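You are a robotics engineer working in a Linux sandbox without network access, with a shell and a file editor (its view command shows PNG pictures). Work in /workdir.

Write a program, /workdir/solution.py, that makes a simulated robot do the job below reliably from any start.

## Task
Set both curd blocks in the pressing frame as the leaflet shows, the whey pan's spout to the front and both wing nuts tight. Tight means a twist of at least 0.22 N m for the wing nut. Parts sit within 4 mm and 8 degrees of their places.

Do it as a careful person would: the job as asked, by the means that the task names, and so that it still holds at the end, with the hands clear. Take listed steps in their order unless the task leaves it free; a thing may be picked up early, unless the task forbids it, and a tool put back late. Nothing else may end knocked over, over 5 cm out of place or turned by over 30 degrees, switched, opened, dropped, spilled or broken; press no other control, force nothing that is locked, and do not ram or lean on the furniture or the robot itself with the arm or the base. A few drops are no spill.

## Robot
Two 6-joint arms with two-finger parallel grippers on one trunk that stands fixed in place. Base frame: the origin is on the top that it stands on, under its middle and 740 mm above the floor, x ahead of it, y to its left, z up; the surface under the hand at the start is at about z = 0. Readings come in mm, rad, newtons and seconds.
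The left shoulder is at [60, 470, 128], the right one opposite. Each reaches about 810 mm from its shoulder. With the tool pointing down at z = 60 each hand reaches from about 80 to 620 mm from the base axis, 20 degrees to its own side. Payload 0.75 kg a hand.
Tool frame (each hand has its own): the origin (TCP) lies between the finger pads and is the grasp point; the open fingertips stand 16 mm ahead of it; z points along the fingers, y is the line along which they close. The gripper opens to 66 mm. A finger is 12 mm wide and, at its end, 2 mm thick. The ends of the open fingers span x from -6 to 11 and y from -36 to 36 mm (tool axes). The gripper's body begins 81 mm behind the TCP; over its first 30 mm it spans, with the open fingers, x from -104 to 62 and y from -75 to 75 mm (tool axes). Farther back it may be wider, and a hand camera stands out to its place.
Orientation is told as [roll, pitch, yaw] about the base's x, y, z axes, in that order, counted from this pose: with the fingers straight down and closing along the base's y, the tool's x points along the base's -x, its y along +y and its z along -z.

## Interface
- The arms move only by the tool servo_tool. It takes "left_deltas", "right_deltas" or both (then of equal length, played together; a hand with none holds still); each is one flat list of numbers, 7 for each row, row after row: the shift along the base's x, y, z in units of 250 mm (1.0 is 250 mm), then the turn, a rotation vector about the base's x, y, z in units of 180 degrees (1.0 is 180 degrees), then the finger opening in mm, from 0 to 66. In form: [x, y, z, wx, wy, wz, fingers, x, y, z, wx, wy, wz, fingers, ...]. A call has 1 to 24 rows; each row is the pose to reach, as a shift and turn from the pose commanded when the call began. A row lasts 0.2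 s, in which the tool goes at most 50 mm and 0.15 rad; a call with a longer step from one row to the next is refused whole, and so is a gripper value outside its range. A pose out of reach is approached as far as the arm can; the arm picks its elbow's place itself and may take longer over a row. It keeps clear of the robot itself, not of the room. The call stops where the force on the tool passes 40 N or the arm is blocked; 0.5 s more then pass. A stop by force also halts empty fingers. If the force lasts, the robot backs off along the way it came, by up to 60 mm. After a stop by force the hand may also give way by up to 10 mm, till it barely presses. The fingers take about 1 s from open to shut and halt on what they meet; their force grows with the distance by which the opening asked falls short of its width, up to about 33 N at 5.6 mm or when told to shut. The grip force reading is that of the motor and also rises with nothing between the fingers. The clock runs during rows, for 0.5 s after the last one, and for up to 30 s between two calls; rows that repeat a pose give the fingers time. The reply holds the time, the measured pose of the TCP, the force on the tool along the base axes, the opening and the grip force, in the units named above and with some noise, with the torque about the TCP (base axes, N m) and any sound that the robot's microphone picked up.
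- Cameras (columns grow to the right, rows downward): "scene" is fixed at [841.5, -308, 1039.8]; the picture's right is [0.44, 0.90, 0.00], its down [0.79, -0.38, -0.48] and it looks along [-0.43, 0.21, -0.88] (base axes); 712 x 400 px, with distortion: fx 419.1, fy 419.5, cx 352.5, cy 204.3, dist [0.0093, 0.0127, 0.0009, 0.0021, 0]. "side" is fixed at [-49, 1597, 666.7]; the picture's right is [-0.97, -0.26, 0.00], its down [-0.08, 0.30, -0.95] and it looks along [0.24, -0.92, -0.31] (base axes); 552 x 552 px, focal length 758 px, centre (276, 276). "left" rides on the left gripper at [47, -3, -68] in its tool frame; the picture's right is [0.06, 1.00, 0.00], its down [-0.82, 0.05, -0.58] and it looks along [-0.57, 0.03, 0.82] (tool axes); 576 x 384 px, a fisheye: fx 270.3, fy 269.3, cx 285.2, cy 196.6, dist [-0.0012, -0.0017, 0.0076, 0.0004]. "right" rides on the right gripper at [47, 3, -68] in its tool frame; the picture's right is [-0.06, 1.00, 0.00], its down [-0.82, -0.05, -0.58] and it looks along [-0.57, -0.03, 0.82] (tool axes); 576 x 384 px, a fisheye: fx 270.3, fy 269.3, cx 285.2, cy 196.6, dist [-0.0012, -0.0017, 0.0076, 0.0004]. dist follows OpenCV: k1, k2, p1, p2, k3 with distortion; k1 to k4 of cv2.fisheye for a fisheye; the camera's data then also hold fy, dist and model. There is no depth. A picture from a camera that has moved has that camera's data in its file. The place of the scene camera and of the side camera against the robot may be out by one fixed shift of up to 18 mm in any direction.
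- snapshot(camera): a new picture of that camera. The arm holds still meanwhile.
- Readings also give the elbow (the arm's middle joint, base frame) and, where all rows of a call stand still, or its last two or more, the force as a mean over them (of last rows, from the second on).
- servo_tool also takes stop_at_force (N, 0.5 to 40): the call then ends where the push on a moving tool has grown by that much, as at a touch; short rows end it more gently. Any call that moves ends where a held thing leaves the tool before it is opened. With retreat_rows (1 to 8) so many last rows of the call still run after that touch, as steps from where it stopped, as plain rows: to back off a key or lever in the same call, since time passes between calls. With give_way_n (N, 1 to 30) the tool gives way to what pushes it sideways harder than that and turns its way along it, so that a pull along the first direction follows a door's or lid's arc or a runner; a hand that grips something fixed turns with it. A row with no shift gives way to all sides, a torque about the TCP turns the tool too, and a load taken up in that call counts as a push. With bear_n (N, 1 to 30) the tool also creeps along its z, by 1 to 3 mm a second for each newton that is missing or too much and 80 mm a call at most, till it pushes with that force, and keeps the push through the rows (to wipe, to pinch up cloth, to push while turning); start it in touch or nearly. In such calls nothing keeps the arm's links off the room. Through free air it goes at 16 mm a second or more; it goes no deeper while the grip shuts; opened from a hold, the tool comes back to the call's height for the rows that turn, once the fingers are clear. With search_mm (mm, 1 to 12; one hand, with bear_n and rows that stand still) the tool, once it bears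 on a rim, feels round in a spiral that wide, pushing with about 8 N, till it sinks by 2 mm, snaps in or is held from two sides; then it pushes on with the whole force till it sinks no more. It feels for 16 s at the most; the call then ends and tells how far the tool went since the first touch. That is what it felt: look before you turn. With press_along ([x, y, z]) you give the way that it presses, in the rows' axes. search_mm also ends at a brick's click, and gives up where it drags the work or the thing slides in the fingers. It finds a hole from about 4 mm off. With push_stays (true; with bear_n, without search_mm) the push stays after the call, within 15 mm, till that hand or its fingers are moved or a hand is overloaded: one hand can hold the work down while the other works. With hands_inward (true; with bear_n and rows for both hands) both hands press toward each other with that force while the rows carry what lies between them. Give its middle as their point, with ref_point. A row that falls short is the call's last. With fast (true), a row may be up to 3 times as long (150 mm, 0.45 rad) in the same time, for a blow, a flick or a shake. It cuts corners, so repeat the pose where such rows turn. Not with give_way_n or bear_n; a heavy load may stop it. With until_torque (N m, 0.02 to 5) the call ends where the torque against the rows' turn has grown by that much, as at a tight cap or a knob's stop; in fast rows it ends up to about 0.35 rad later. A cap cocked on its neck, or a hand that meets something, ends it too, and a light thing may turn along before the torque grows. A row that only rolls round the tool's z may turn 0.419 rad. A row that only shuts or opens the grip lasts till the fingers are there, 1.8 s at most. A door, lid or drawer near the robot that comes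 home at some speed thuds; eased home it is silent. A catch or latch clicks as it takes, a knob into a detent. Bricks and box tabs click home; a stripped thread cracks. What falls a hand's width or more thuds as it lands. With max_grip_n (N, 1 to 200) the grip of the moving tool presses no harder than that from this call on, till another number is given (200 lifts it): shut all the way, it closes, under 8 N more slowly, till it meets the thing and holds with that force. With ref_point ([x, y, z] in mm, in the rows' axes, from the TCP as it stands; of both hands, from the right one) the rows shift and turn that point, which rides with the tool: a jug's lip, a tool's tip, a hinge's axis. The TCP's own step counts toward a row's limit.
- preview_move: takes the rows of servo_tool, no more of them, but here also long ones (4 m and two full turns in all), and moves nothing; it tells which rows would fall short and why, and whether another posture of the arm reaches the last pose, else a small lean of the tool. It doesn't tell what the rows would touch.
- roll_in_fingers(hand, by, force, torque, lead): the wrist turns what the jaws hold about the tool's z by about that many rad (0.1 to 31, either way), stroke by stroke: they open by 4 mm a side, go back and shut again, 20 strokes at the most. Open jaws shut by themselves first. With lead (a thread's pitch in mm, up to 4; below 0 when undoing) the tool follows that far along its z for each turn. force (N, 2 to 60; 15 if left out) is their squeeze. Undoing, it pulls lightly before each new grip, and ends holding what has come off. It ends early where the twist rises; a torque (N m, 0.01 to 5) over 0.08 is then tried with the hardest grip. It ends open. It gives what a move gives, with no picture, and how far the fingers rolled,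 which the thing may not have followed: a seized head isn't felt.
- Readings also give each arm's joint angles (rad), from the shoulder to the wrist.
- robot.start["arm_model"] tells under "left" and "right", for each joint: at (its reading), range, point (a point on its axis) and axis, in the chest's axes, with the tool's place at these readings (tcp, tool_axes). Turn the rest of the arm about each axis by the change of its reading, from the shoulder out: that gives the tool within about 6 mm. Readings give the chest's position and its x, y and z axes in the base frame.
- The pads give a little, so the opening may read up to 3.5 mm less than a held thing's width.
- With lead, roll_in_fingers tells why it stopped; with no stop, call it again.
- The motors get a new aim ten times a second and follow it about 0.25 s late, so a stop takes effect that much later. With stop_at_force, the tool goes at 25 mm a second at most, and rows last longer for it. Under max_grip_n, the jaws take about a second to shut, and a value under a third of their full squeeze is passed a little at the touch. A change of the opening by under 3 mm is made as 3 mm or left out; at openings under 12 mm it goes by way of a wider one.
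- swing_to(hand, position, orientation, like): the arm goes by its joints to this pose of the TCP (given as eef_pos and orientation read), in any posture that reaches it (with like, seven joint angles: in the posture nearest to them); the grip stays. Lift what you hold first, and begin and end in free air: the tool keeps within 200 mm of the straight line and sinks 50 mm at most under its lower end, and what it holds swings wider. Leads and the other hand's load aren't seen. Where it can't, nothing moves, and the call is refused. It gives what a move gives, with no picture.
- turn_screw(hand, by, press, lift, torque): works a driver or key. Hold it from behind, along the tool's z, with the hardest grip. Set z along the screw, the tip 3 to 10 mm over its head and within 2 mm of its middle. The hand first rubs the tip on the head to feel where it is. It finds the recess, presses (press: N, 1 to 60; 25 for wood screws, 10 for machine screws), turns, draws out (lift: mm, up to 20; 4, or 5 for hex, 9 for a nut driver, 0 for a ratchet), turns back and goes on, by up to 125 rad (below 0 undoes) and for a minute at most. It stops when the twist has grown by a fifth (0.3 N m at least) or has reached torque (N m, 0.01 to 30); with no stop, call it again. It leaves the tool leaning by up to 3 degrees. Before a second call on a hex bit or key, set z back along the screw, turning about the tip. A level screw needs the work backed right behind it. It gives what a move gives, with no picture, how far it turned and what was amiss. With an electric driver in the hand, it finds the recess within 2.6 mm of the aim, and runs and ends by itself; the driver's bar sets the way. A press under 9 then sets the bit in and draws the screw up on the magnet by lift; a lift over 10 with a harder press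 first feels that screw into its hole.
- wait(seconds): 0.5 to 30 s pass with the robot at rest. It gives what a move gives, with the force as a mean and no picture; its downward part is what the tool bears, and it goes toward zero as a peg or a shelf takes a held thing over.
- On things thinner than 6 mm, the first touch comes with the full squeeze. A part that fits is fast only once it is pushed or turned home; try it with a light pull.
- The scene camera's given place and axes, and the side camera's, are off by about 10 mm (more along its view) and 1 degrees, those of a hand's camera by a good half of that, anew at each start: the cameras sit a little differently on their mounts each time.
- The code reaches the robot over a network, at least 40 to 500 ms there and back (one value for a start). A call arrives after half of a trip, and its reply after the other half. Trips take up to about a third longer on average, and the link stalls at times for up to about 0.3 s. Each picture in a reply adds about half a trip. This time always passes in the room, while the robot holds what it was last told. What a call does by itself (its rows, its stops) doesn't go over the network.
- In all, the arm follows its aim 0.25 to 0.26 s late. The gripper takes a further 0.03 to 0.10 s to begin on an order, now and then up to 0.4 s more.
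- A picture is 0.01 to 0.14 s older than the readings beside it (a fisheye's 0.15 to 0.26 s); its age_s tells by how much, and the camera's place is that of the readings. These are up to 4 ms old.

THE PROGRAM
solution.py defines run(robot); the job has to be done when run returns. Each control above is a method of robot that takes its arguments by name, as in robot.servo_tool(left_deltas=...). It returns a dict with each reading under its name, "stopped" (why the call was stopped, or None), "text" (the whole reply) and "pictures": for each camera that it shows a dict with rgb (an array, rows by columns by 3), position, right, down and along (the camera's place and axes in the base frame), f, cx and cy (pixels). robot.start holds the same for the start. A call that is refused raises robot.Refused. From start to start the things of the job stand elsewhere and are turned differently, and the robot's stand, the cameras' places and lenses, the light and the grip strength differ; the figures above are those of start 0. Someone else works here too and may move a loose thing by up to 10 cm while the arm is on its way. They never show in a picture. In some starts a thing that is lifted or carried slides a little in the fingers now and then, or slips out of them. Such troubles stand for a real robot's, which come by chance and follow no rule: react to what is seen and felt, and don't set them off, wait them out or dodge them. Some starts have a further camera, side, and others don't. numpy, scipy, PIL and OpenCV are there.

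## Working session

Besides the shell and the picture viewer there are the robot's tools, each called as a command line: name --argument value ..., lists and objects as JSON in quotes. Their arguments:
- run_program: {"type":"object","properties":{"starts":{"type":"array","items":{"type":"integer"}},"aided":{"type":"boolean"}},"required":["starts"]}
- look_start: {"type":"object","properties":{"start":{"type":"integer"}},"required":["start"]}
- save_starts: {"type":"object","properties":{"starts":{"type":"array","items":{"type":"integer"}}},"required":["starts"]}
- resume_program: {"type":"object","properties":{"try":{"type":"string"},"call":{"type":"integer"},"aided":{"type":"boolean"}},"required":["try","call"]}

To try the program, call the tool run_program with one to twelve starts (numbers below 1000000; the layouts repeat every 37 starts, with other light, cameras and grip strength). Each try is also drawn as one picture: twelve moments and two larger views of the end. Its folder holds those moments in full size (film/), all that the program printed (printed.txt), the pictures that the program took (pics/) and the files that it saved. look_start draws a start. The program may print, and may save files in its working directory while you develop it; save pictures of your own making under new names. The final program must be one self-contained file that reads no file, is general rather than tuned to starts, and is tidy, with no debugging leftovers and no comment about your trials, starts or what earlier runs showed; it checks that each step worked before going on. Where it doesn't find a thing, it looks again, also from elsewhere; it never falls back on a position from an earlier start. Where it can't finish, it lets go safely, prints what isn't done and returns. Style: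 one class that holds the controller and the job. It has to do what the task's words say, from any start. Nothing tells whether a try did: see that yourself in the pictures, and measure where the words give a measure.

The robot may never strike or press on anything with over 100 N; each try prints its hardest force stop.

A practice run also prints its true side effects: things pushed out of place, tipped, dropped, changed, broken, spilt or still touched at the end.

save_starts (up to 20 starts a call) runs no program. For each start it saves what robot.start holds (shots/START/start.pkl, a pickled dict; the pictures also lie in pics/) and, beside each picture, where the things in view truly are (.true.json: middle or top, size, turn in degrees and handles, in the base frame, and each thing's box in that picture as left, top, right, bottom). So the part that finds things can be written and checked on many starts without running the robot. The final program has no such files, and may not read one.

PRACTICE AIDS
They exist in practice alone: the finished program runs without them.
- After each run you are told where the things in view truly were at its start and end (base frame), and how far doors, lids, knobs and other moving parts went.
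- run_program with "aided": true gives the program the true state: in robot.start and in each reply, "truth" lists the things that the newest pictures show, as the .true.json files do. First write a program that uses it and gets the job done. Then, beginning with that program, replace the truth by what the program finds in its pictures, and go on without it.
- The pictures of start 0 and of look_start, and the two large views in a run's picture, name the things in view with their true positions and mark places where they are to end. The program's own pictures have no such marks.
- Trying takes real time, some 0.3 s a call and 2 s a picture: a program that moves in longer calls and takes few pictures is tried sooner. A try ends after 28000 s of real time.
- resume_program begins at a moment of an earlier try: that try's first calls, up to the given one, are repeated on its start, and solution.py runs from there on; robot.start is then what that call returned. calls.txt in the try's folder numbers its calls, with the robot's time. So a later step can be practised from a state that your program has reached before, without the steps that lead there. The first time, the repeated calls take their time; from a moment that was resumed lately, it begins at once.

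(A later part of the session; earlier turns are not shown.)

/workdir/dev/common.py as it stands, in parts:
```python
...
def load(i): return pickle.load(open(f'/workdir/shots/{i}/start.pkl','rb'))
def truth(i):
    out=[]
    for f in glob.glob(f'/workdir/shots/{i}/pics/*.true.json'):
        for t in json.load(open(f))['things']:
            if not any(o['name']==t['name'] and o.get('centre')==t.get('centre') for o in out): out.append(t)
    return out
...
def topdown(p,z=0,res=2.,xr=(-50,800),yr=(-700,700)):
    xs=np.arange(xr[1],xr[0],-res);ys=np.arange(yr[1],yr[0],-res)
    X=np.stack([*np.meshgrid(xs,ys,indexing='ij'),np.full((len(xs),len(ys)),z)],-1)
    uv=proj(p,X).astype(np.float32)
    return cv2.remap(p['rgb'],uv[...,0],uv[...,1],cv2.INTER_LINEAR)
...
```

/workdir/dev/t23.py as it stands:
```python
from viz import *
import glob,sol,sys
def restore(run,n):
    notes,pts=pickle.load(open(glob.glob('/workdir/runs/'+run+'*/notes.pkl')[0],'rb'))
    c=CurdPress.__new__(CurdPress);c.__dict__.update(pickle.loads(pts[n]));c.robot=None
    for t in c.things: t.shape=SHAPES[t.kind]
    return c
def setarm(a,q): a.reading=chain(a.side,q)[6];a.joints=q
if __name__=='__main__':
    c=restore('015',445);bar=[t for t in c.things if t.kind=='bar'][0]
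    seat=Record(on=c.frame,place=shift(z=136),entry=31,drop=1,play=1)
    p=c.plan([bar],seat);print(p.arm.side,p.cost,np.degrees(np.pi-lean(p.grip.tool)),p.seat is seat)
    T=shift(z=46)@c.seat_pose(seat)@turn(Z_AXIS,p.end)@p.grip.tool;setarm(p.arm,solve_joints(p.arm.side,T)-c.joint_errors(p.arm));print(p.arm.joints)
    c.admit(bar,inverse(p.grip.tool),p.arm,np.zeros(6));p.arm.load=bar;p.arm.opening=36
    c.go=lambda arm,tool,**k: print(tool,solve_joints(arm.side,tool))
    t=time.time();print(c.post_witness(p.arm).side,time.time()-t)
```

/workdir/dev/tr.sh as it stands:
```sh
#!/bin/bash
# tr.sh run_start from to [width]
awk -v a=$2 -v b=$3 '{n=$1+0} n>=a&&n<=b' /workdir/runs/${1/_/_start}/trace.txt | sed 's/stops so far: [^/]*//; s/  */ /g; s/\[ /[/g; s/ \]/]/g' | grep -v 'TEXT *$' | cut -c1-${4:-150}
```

```bash
cd /workdir/dev; export OPENBLAS_NUM_THREADS=1; ./tr.sh 019_9 497 545 150 | sed 's/|.*//'; echo ...; ./tr.sh 019_9 596 645 150 | sed 's/|.*//'
```

```text
 498 look r nut sup 0.94 rel [0.8 0. 18.] lean 0.1 yaw -83.6 inhand [-0.7 0.1 -0.6] [0.2 0.7 5.2] 
 499 glide err [0.2 -0.8 -0.9] [-0.2 -0.1 -0.] F [0.4 0. 1.5] w 20.0 
 500 look r nut sup 0.96 rel [1.1 -0.2 6.5] lean 0.2 yaw -83.9 inhand [-0.7 0. -0.6] [0.2 0.6 5.5] 
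 501 glide err [-0.2 -0.4 0.7] [-0.1 -0. 0.2] F [-2. -3.6 -3.] w 20.0 
 502 look r nut sup 0.96 rel [0.6 0.4 7.4] lean 0.2 yaw -83.7 inhand [-0.7 0. -0.7] [0.2 0.7 5.6] 
 503 glide err [-0.1 -0.6 0.7] [-0.1 -0.1 -0.1] F [0.8 0.4 0.9] w 20.0 
 504 look r nut sup 0.93 rel [0.8 0.1 7.3] lean 0.1 yaw -84.1 inhand [-0.7 0. -0.7] [0.3 0.6 5.8] 
 505 glide err [-0.4 -0.9 0.3] [-0.2 -0. 0.1] F [2.4 3.7 -0.6] w 20.0 
 506 look r nut sup 0.94 rel [0.5 -0.2 7.1] lean 0.0 yaw -84.0 inhand [-0.7 0. -0.7] [0.3 0.6 5.8] 
 507 glide err [-0.6 -0.7 1.] [0. -0.2 0.1] F [-0.8 -1.6 12.6] w 19.3 
 508 look r nut sup 0.15 rel [0.6 0.1 -0.1] lean 0.3 yaw -84.1 inhand [-0.7 0. -0.7] [0.3 0.6 5.8] 
 511 glide err [-0. -0.1 -4.2] [0. 0. 0.1] F [1.7 2.6 -18.9] w 18.9 
 512 look r nut sup 0.99 rel [0. -0.4 -2.1] lean 0.4 yaw 33.5 inhand [-0.4 -0.1 -1.4] [0.3 1.2 23.9] 
 514 fingers 35 -> 34.7 F [-0.3 1.4 0.9]
 515 glide err [0.6 0. 0.7] [0.3 -0.3 0.1] F [0.1 0. -3.4] w 34.7 
 516 look r nut sup 0.97 rel [-0. 0.2 -0.3] lean 0.0 yaw 33.3 
516 CHECKPOINT tighten
 517 look r nut sup 0.96 rel [-0. 0. -0.7] lean 0.0 yaw 33.3 
 520 roll q6 -1.278 () tool [-0.1 -106.5 215.7] F [1.1 1.2 2.8] T -0.13 0.06 -0.03 w 65.8 False
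 521 glide err [0.1 -0. -0.6] [-0.1 -0.1 -0.1] F [0.3 0.1 2.3] w 65.8 
 524 roll q6 2.285 (0.39,) tool [0.3 -109. 187.1] F [-1.1 -1.1 -0.3] T -0.17 0.05 0.06 w 28.1 False
 525 fingers 66.0 -> 66.0 F [0.5 0.2 0.5]
 526 look r nut sup 0.94 rel [-0. -0. -1.8] lean 0.0 yaw 57.7 
 528 roll q6 -1.693 () tool [0.4 -108.4 187.4] F [0.9 1.5 0.8] T -0.13 0.01 -0.01 w 66.0 False
 531 roll q6 2.283 (0.39,) tool [0.4 -109.4 187.7] F [-0.3 -0.4 1.7] T -0.18 0.07 0.05 w 28.3 False
 532 fingers 66.0 -> 66.0 F [-0.1 0.3 1.2]
 533 look r nut sup 0.95 rel [-0. -0. -2.9] lean 0.0 yaw 58.1 
 535 roll q6 -1.695 () tool [1. -108.8 188.] F [-0.5 0.1 -0.8] T 0.11 -0.01 0.00 w 66.0 False
 536 glide err [0.1 -0.3 -0.4] [-0. 0.1 0.] F [-0.9 -0.4 2.1] w 66.0 
 539 roll q6 2.283 (0.39,) tool [0.8 -109.1 184.8] F [-0.6 -0.5 -0.6] T 0.00 0.02 0.02 w 28.3 False
 540 fingers 66.0 -> 66.0 F [0.3 0.6 0.6]
 541 look r nut sup 0.92 rel [-0. 0. -3.8] lean 0.1 yaw 56.7 
 543 roll q6 -1.667 () tool [1. -108.6 185.3] F [1.3 2.2 0.9] T -0.12 0.15 0.00 w 66.0 False
...
 596 roll q6 2.286 (0.08,) tool [0.4 -108.9 179.] F [1.9 1. 3.5] T -0.15 0.12 0.09 w 28.3 False
 597 fingers 66.0 -> 66.0 F [1.5 2.4 1.4]
 598 look r nut sup 0.90 rel [-0. 0. -9.4] lean 0.1 yaw 56.7 
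 600 roll q6 -1.670 () tool [0.5 -108.1 179.5] F [0.5 -1.1 -0.8] T 0.08 0.02 -0.01 w 66.0 False
603 TEXT stopped in row 16 (right hand): the torque grew by the amount asked; the commanded pose is now the measured one
 603 roll q6 1.206 (0.08,) tool [1.4 -108.8 180.4] F [0.3 -0.1 0.5] T -0.10 -0.03 0.02 w 27.6 True
 604 roll q6 1.227 () tool [1.4 -108.8 180.4] F [0.4 -0.5 -0.1] T -0.02 0.00 0.01 w 27.6 False
 605 roll q6 1.253 () tool [1.5 -108.9 180.4] F [1.1 -1.8 -0.8] T 0.01 0.02 0.12 w 28.1 False
 606 roll q6 1.260 () tool [1.4 -108.9 180.4] F [0. -1.6 0.8] T 0.11 -0.10 0.37 w 28.1 False
 607 roll q6 1.283 () tool [1.4 -108.9 180.4] F [-0.6 -1.2 -0.2] T 0.20 -0.22 0.57 w 28.1 False
 608 roll q6 1.136 () tool [1.4 -108.9 180.3] F [1. 0.4 1.4] T -0.15 0.06 -0.02 w 27.6 False
 609 fingers 66.0 -> 65.8 F [1.5 1. 1.9]
609 tight right gap 0.1
 610 look r nut sup 0.97 rel [0.2 0. -9.9] lean 0.1 yaw -61.1 
 611 glide err [0.9 0.5 6.4] [0.8 -0.6 0.1] F [0.3 0.2 -2.5] w 65.8 
611 CHECKPOINT nut
611 TAKE nut right tilt 0 cost 1.2 [269.5 -344.8 -0.3]
 613 look r nut sup 0.82 rel [5.2 -363.8 -164.1] lean 0.2 yaw 21.9 
 615 look r nut sup 0.82 rel [5.2 -363.6 -164.1] lean 0.2 yaw 22.1 
 616 glide err [-0. -0.2 5.5] [0.2 -0.9 0.3] F [0.7 0.7 2.1] w 34.7 
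 617 glide err [1.9 -0.2 6.] [0. -1.3 0.] F [-2.6 -2.3 1.5] w 34.7 
 618 glide err [2.1 0.8 5.2] [0.1 -1.1 0.] F [-1.2 -0.8 1.8] w 34.7 
 619 glide err [0.9 -0.5 4.] [0.1 -1. 0.] F [-0.3 0.7 2.] w 34.7 
 620 fingers 0 -> 20.0 F [0.5 0.2 6.3]
 621 glide err [0.6 0. 4.5] [0.1 -0.7 0.1] F [1. -0.7 -5.5] w 20.0 
 622 look r nut sup 1.00 rel [6.6 -363.7 -129.9] lean 1.6 yaw 22.0 inhand [0.2 0.1 -4.] [-1. 1. -0.] 
622 PUT [-9.1 17.7 -4.2 6.3]
 626 look r nut sup 0.96 rel [1.9 3.8 25.6] lean 0.7 yaw -70.4 inhand [0.4 0.1 -4.5] [-1.1 1.1 -0.] 
627 TEXT right hand out of reach, approached as far as the arm can: row 1 (row 1: the arm is stretched; short by 5.0 mm and 0.0 rad)
 628 look r nut sup 1.00 rel [1.4 3. 36.6] lean 1.1 yaw -70.0 inhand [0.6 0.2 -4.6] [-1.2 1.4 -0.] 
629 TEXT right hand out of reach, approached as far as the arm can: row 1 (row 1: the arm is stretched; short by 20.0 mm and 0.017 rad)
 629 glide err [0.9 2.1 29.6] [0.9 -0.6 0.9] F [-1.6 -3.9 -1.3] w 20.0 
 630 look r nut sup 1.00 rel [1.5 2.8 36.4] lean 1.0 yaw -70.0 inhand [0.6 0.2 -4.8] [-1.3 1.5 -0.] 
631 TEXT right hand out of reach, approached as far as the arm can: row 1 (row 1: the arm is stretched; short by 31.0 mm and 0.017 rad)
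 631 glide err [0.4 0.5 32.3] [0.8 -0.4 0.8] F [-0.8 -1.7 -1.8] w 20.0 
 632 look r nut sup 0.97 rel [1.2 1.6 38.9] lean 1.0 yaw -70.0 inhand [0.7 0.2 -4.8] [-1.3 1.6 0.] 
633 TEXT right hand out of reach, approached as far as the arm can: row 1 (row 1: the arm is stretched; short by 31.0 mm and 0.017 rad)
 633 glide err [0.4 -0.3 34.9] [0.9 -0.4 0.8] F [-1. -0.7 -0.2] w 20.0 
 634 look r nut sup 0.97 rel [1.2 0.9 41.6] lean 1.2 yaw -70.1 inhand [0.7 0.2 -4.9] [-1.3 1.6 0.] 
635 TEXT right hand out of reach, approached as far as the arm can: row 1 (row 1: the arm is stretched; short by 34.0 mm and 0.017 rad)
 635 glide err [0.5 -0.5 34.6] [1. -0.2 0.8] F [-0.1 -0.6 -0.9] w 20.0 
 636 look r nut sup 0.96 rel [1.2 0.6 41.4] lean 1.2 yaw -70.1 inhand [0.7 0.2 -4.9] [-1.3 1.6 0.] 
637 TEXT right hand out of reach, approached as far as the arm can: row 1 (row 1: the arm is stretched; short by 33.0 mm and 0.017 rad)
 637 glide err [0.5 -0.9 34.7] [0.8 -0.2 0.9] F [-0.5 -0.5 -1.5] w 20.0 
 638 look r nut sup 0.98 rel [1.1 -0. 41.5] lean 1.0 yaw -70.1 inhand [0.7 0.2 -5.] [-1.3 1.6 0.] 
639 TEXT right hand out of reach, approached as far as the arm can: row 1 (row 1: the arm is stretched; short by 34.0 mm and 0.017 rad)
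 639 glide err [0.3 -2.2 35.] [0.5 -0.1 0.7] F [-0.4 0.2 -0.8] w 20.0 
 640 look r nut sup 0.97 rel [0.9 -1.1 41.6] lean 0.8 yaw -70.1 inhand [0.7 0.2 -5.] [-1.3 1.7 0.] 
641 TEXT right hand out of reach, approached as far as the arm can: row 1 (row 1: the arm is stretched; short by 35.0 mm and 0.017 rad)
 641 glide err [-0.3 -2.7 35.1] [0.4 0.1 0.7] F [0.4 0.3 -1.5] w 20.0 
 642 look r nut sup 0.96 rel [0.6 -1.7 41.9] lean 0.7 yaw -70.2 inhand [0.8 0.2 -5.] [-1.3 1.7 -0.] 
643 TEXT right hand out of reach, approached as far as the arm can: row 1 (row 1: the arm is stretched; short by 34.0 mm and 0.017 rad)
 643 glide err [-0.4 -3.3 43.6] [0.4 0.1 1.] F [0.6 0.7 -1.2] w 20.0 
 644 look r nut sup 0.96 rel [0.3 -2.3 42.1] lean 0.6 yaw -70.0 inhand [0.8 0.2 -5.] [-1.3 1.7 -0.] 
645 TEXT right hand out of reach, approached as far as the arm can: row 1 (row 1: the arm is stretched; short by 40.0 mm and 0.017 rad)
 645 glide err [-0.4 -4.2 43.9] [0.2 0.1 0.9] F [0.5 1. -1.7] w 20.0 
```

```bash
cd /workdir/dev; export OPENBLAS_NUM_THREADS=1; cat common.py | head -30; python - <<'E'
from viz import *
import common,collections
C=collections.Counter()
for s in range(37):
    tr=common.truth(s)
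    if s==0: print([t['name'] for t in tr])
    st=pickle.load(open(f'/workdir/shots/{s}/start.pkl','rb'))
    import glob,json
    j=json.load(open(glob.glob(f'/workdir/shots/{s}/pics/*scene*.true.json')[0]))
    if s==0: print(str(j)[:1500])
E
```

```text
import pickle,numpy as np,cv2,json,sys,glob
def load(i): return pickle.load(open(f'/workdir/shots/{i}/start.pkl','rb'))
def truth(i):
    out=[]
    for f in glob.glob(f'/workdir/shots/{i}/pics/*.true.json'):
        for t in json.load(open(f))['things']:
            if not any(o['name']==t['name'] and o.get('centre')==t.get('centre') for o in out): out.append(t)
    return out
np.set_printoptions(precision=3,suppress=True,linewidth=170)
from scipy.spatial.transform import Rotation as Rot
def camR(p):
    R=np.array([p['right'],p['down'],p['along']],float).T
    u,_,v=np.linalg.svd(R); return u@v
def projc(p,X):
    x,y,z=X[...,0],X[...,1],X[...,2]
    fy=p.get('fy',p['f']); k=p.get('dist',np.zeros(5))
    if p.get('model')=='fisheye':
        r=np.hypot(x,y)+1e-9; t=np.arctan2(r,z); t2=t*t
        s=t*(1+t2*(k[0]+t2*(k[1]+t2*(k[2]+t2*k[3]))))/r
        a,b=x*s,y*s
    else:
        z=np.maximum(z,1e-3);a,b=x/z,y/z; r2=np.minimum(a*a+b*b,4); s=1+r2*(k[0]+r2*(k[1]+r2*k[4]))
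        a,b=a*s+2*k[2]*a*b+k[3]*(r2+2*a*a),b*s+k[2]*(r2+2*b*b)+2*k[3]*a*b
    return np.stack([p['f']*a+p['cx'],fy*b+p['cy']],-1)
def proj(p,X): return projc(p,(np.asarray(X,float)-p['position'])@camR(p))
def topdown(p,z=0,res=2.,xr=(-50,800),yr=(-700,700)):
    xs=np.arange(xr[1],xr[0],-res);ys=np.arange(yr[1],yr[0],-res)
    X=np.stack([*np.meshgrid(xs,ys,indexing='ij'),np.full((len(xs),len(ys)),z)],-1)
    uv=proj(p,X).astype(np.float32)
    return cv2.remap(p['rgb'],uv[...,0],uv[...,1],cv2.INTER_LINEAR)
['whey pan', 'mould guide', 'baby mould', 'curd block', 'mould follower', 'press spring', 'spring pad', 'baby mould', 'curd block', 'mould follower', 'press spring', 'spring pad', 'pressing bar', 'wing nut', 'wing nut', 'leaflet']
{'time_s': 0.0, 'things': [{'name': 'whey pan', 'centre': [269.0, 236.0, 9.0], 'size': [178.0, 116.0, 18.0], 'yaw': -96.0, 'tilt': 0, 'foot_top_z': [0.0, 18.0], 'box': [407, 129, 474, 170]}, {'name': 'mould guide', 'centre': [424.0, 214.0, 15.0], 'size': [170.0, 74.0, 30.0], 'yaw': 63.0, 'tilt': 0, 'foot_top_z': [0.0, 30.0], 'box': [430, 176, 491, 201]}, {'name': 'baby mould', 'centre': [462.0, -181.0, 33.0], 'size': [59.0, 59.0, 66.0], 'yaw': 122.0, 'tilt': 0, 'foot_top_z': [0.0, 66.0], 'box': [329, 239, 353, 270]}, {'name': 'curd block', 'centre': [348.0, -289.0, 23.0], 'size': [49.0, 49.0, 46.0], 'yaw': -72.0, 'tilt': 0, 'foot_top_z': [0.0, 46.0], 'box': [275, 226, 295, 249]}, {'name': 'mould follower', 'centre': [678.0, -317.0, 18.0], 'size': [50.0, 50.0, 36.0], 'yaw': -125.0, 'tilt': 0, 'foot_top_z': [0.0, 36.0], 'box': [318, 350, 339, 374]}, {'name': 'press spring', 'centre': [270.0, -559.0, 20.0], 'size': [29.0, 28.0, 40.0], 'yaw': 52.0, 'tilt': 0, 'foot_top_z': [0.0, 40.0], 'box': [169, 249, 185, 264]}, {'name': 'spring pad', 'centre':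 [258.0, -12.0, 9.0], 'size': [34.0, 34.0, 18.0], 'yaw': 103.0, 'tilt': 0, 'foot_top_z': [0.0, 18.0], 'box': [357, 168, 368, 179]}, {'name': 'baby mould', 'centre': [503.0, -342.0, 33.0], 'size': [59.0, 59.0, 66.0], 'yaw': -9.0, 'tilt': 0, 'foot_top_z': [0.0, 66.0], 'box': [274, 281, 302, 312]}, {'name': 'curd block', 'centre': [425.0, -328.0, 23.0], 'size': [49.0, 49.0, 46.0], 'yaw': -92.0, 'tilt': 0, 'foot_top_z': [0.0, 46.0], 'box': [
```

```bash
cd /workdir/dev; export OPENBLAS_NUM_THREADS=1; python - <<'E'
import common,cv2,numpy as np
out=[]
for s in range(37):
    p=common.load(s)['pictures']['scene'];im=common.topdown(p,20,2.,(50,650),(-350,350)).astype(np.float32)+4
    L=np.log(im);rg=L[...,0]-L[...,1];bg=L[...,2]-L[...,1]
    g=(rg<np.percentile(rg,35));t=(np.median(rg[g]),np.median(bg[g]))
    m=((rg-t[0]>.17)&(bg-t[1]<-.07)).astype(np.uint8);m=cv2.morphologyEx(m,cv2.MORPH_CLOSE,np.ones((7,7)));m=cv2.morphologyEx(m,cv2.MORPH_OPEN,np.ones((25,25)))
    n,lab,st,c=cv2.connectedComponentsWithStats(m)
    if n<2: out.append('%d:?'%s);continue
    k=1+st[1:,4].argmax();x,y,w,h,a=st[k]
    out.append('%d:(%d,%d|%dx%d)'%(s,650-2*(y+h/2),350-2*(x+w/2),2*h,2*w))
print(' '.join(out))
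E
grep -h frame ../runs/019*/printed.txt | head -12 | tr '\n' ';'
```

```text
0:(376,-25|128x270) 1:(312,-3|124x170) 2:(345,-21|130x270) 3:(341,48|122x188) 4:(358,50|124x268) 5:(348,35|120x262) 6:(406,-86|92x104) 7:(394,-44|184x276) 8:(371,20|126x148) 9:(272,-89|132x274) 10:(359,-56|126x268) 11:(324,-2|132x228) 12:(388,-45|128x282) 13:(351,-102|122x212) 14:(348,-48|124x252) 15:(372,95|128x278) 16:(373,-65|138x270) 17:(392,99|132x262) 18:(312,-11|124x290) 19:(368,28|132x268) 20:(376,-12|108x140) 21:(311,-75|126x274) 22:(348,-49|128x266) 23:(359,-65|122x270) 24:(398,-14|176x304) 25:(199,21|126x270) 26:(340,-22|128x196) 27:(349,4|86x180) 28:(322,37|132x274) 29:(313,-15|130x270) 30:(391,53|126x274) 31:(382,-94|128x272) 32:(395,-31|134x282) 33:(380,10|136x180) 34:(370,-153|88x178) 35:(350,-34|128x272) 36:(393,-102|114x232)
27 frame [367.5 -39.4] 0;27 frame [369.8 -43.2] -1;43 frame [371.   61.6] -0;27 frame [370.5 -42.2] 0;27 frame [373.4  60.8] 0;27 frame [374.1  59.1] -0;27 frame [362.1  66.1] -0;27 frame [378.5 -39.9] 1;27 frame [371.4 -42. ] 0;27 frame [369.   60.1] 0;27 frame [265.4 -87.7] 0;
```

```bash
cd /workdir/dev; export OPENBLAS_NUM_THREADS=1; grep -h -B7 "not seated follower" ../runs/019_start{4,17}/trace.txt | grep look | cut -c1-125 | sed 's/  */ /g' | head -9; grep -h "look.*follower" ../runs/019_start{9,14,8}/trace.txt | grep -v inhand | awk '$8+0<5 && $8+0>-5' | cut -c1-125 | sed 's/  */ /g' | grep -v "\-7[0-9]\." | head
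```

```text
 282 look l follower sup 0.82 rel [-1.7 1. 11.6] lean 2.9 yaw -44.9 inhand [-0.9 0.1 1.8] [1.3 6.1 0.1] | fr91 le93 pa6
 286 look l follower sup 0.85 rel [-1.4 1.4 6.7] lean 1.0 yaw -0.0 | fr92 le82 pa62 ba83 gu70 mo74 fo85 sp84 nu95
 288 look l follower sup 0.88 rel [-1.7 2.8 11.2] lean 9.2 yaw 0.1 | fr94 le73 pa63 ba100 gu74 mo91 fo88 sp98 nu91
 361 look l follower sup 0.82 rel [-0.9 1.5 6.7] lean 5.4 yaw 0.0 | fr99 le95 pa88 ba95 gu92 mo87 fo82 pa75 nu91 nu88
 363 look l follower sup 0.73 rel [-0.7 1.3 9.1] lean 5.1 yaw 0.1 | fr99 le90 pa91 ba94 gu86 mo88 fo73 fo100 pa90 nu97 nu
 420 look r follower sup 0.85 rel [-0.6 0.5 8.2] lean 6.3 yaw 75.1 inhand [-0.9 -0.2 1.5] [3.4 5.8 0.7] | fr99 le100 pa8
 424 look r follower sup 0.85 rel [2.5 0. 6.2] lean 12.5 yaw -0.0 | fr100 le100 pa94 gu89 mo79 mo88 fo62 fo85 sp67
 426 look r follower sup 0.91 rel [2.5 0. 6.4] lean 12.2 yaw -0.0 | fr98 le100 pa97 gu87 mo85 mo87 fo67 fo91 sp72
 460 look l follower sup 0.94 rel [-1.6 2.8 12.1] lean 0.6 yaw -60.2 inhand [ 1.9 0. -2. ] [ 1. -3.5 -0.6] | fr100 le10
 322 look r follower sup 0.80 rel [1.2 0. 0.1] lean 0.2 yaw 0.0 | fr99 le100 pa99 ba99 gu73 mo73 mo63 cu58 cu28 fo80 pa100
 343 look r follower sup 0.81 rel [ 0.8 -0.2 0. ] lean 0.4 yaw -0.0 | fr99 le86 pa93 ba99 gu88 mo90 mo85 cu2 fo81 fo75 pa1
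 345 look r follower sup 0.86 rel [-0.2 -0.1 0.1] lean 0.3 yaw -0.0 | fr100 le100 pa98 ba100 gu86 mo86 mo99 fo86 pa70
 367 look r follower sup 0.83 rel [ 1. -0.2 0.1] lean 0.1 yaw 0.0 | fr100 le85 pa90 ba100 gu78 mo91 mo86 cu20 fo83 pa100
 332 look l follower sup 0.88 rel [-0.8 -0.4 0.1] lean 0.2 yaw 0.0 | fr100 le74 pa99 ba97 gu95 mo93 mo82 cu91 fo88
 363 look r follower sup 0.84 rel [-2.1 0.1 -0. ] lean 0.1 yaw -0.0 | fr100 le61 pa95 ba95 gu78 mo94 mo86 fo85 fo84
```

```bash
cd /workdir/dev; export OPENBLAS_NUM_THREADS=1; python look.py 019_4 286 288 019_17 426 019_9 322 s=2.5 crop=180,150,400,384 cols=4; ./tr.sh 019_4 278 288 120
```

```text
 278 look l follower sup 0.88 rel [-1.7 0.5 19.8] lean 1.0 yaw -44.8 inhand [-0.1 0.3 0.8] [-0.3 1.9 0.1] | fr95 le91 pa
 279 glide err [0. 0.4 0.9] [-0.3 0.1 0.2] F [-4.7 4.9 -1.7] w 18.9 
 280 look l follower sup 0.90 rel [-0.6 -0.1 19.9] lean 1.6 yaw -44.8 inhand [0.3 -0. 0.3] [0.9 3. 0.1] | fr95 le91 pa64
 281 glide err [0.4 0.4 0.7] [0. 0.1 -0.] F [-5.7 5.6 -1.5] w 18.9 
 282 look l follower sup 0.82 rel [-1.7 1. 11.6] lean 2.9 yaw -44.9 inhand [-0.9 0.1 1.8] [1.3 6.1 0.1] | fr91 le93 pa62
 283 glide err [0.5 0.2 1.] [-0.1 -0.2 -0.] F [-6.5 5. -0.8] w 18.9 
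 284 fingers 34 -> 33.9 F [0.7 -0.3 1.4]
 285 glide err [-0.5 1.4 0.3] [-0.1 0.1 0.3] F [-0.4 0.5 -2.2] w 33.9 
 286 look l follower sup 0.85 rel [-1.4 1.4 6.7] lean 1.0 yaw -0.0 | fr92 le82 pa62 ba83 gu70 mo74 fo85 sp84 nu95
 287 glide err [0.2 0. -0.8] [-0.1 0. -0.2] F [-6.3 5.9 -3.6] w 33.9 
 288 look l follower sup 0.88 rel [-1.7 2.8 11.2] lean 9.2 yaw 0.1 | fr94 le73 pa63 ba100 gu74 mo91 fo88 sp98 nu91
288 not seated follower
288 TAKE follower left tilt 0 cost 0.4 [373.2 110.8 85.3]
```

View /workdir/tmp/look.png

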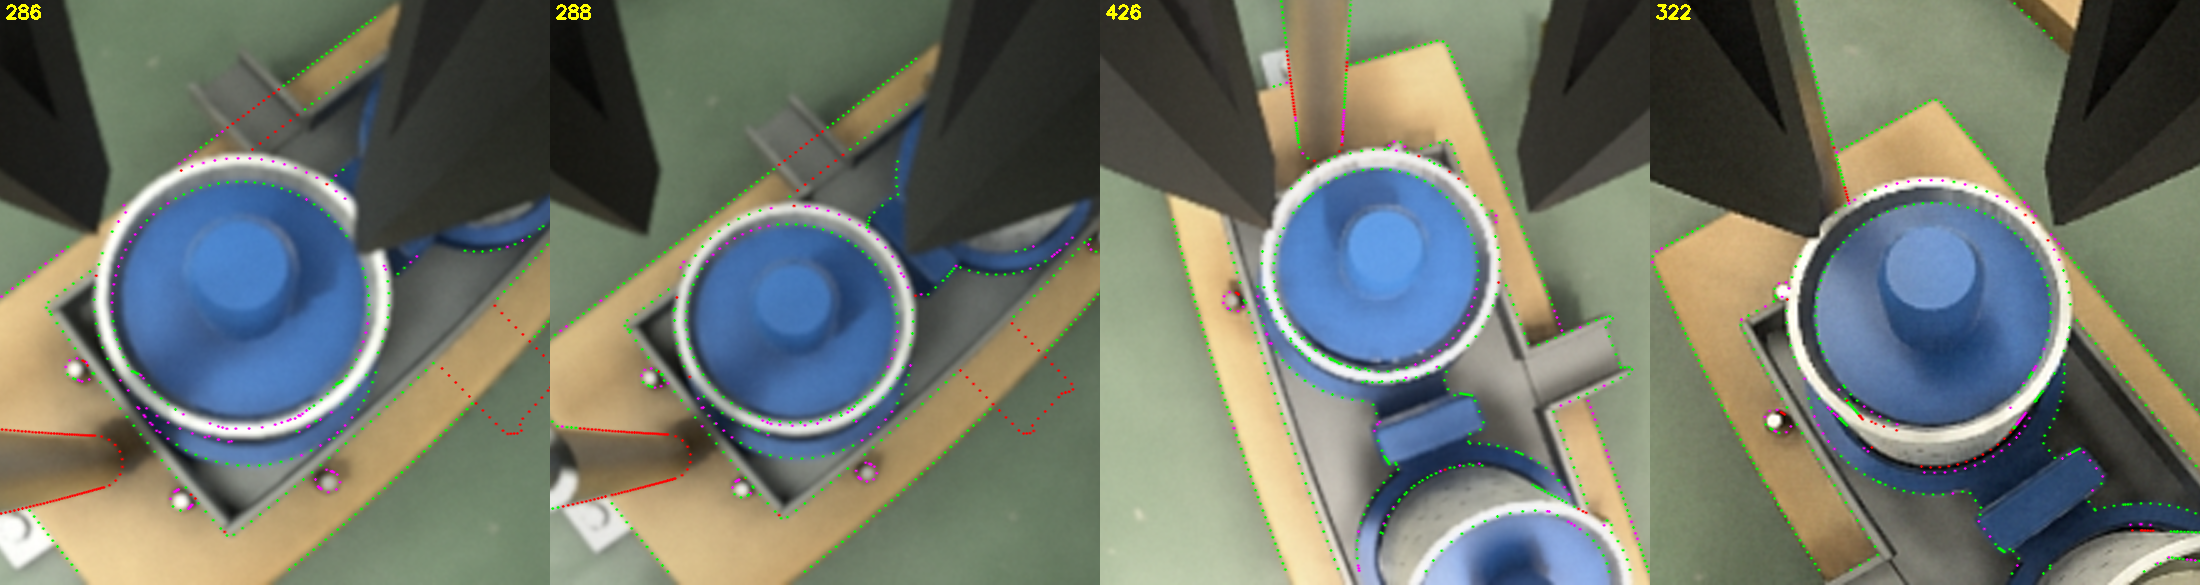

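```bash
cd /workdir/dev; export OPENBLAS_NUM_THREADS=1; python - <<'E'
from t23 import *
O=[];M=[];Ld=[]
for d in sorted(glob.glob('/workdir/runs/019*')):
    if d.endswith('31'): continue
    notes,pts=pickle.load(open(d+'/notes.pkl','rb'));c=restore(d.split('/')[-1]+'/../'+d.split('/')[-1],max(pts)) if 0 else None
    D=pickle.loads(pts[max(pts)])
    for a in D['arms']:
        O.append(D['state'][a.offset]);M.append(np.r_[D['state'][a.camera.block][:3],D['state'][a.camera.block][3:]*1e3]);Ld.append(a.leads.ravel()*1e3)
O=np.array(O);M=np.array(M);Ld=np.array(Ld)
print('offset rms',np.sqrt((O**2).mean(0))*1e3,'mean',O.mean(0)*1e3,'max',np.abs(O).max(0)*1e3)
print('mount rms',np.sqrt((M**2).mean(0)),'mean',M.mean(0),'max',np.abs(M).max(0))
print('leads',Ld.mean(0).round(1),Ld.std(0).round(1))
E
cp -r /workdir/src /workdir/tmp/src_v2
```

```text
offset rms [14.92  4.65  5.51 32.83 25.36 38.18] mean [ 1.06  0.33 -0.62 -4.97  4.62 -6.6 ] max [35.98  9.52 13.74 77.51 45.85 91.91]
mount rms [3.21 3.39 5.01 6.95 8.36 7.4 ] mean [-0.91  0.1   0.78  1.77 -0.85 -0.68] max [ 6.3   7.88  9.25 14.72 18.41 12.97]
leads [  0.3   3.  -20.2  17.5  -2.6   7.4  -0.1   2.1  -1.4   4.1   0.4   2.3] [ 1.   1.1  7.6  3.9 10.1  2.   0.8  1.1  4.4  1.4  1.   1.1]
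```

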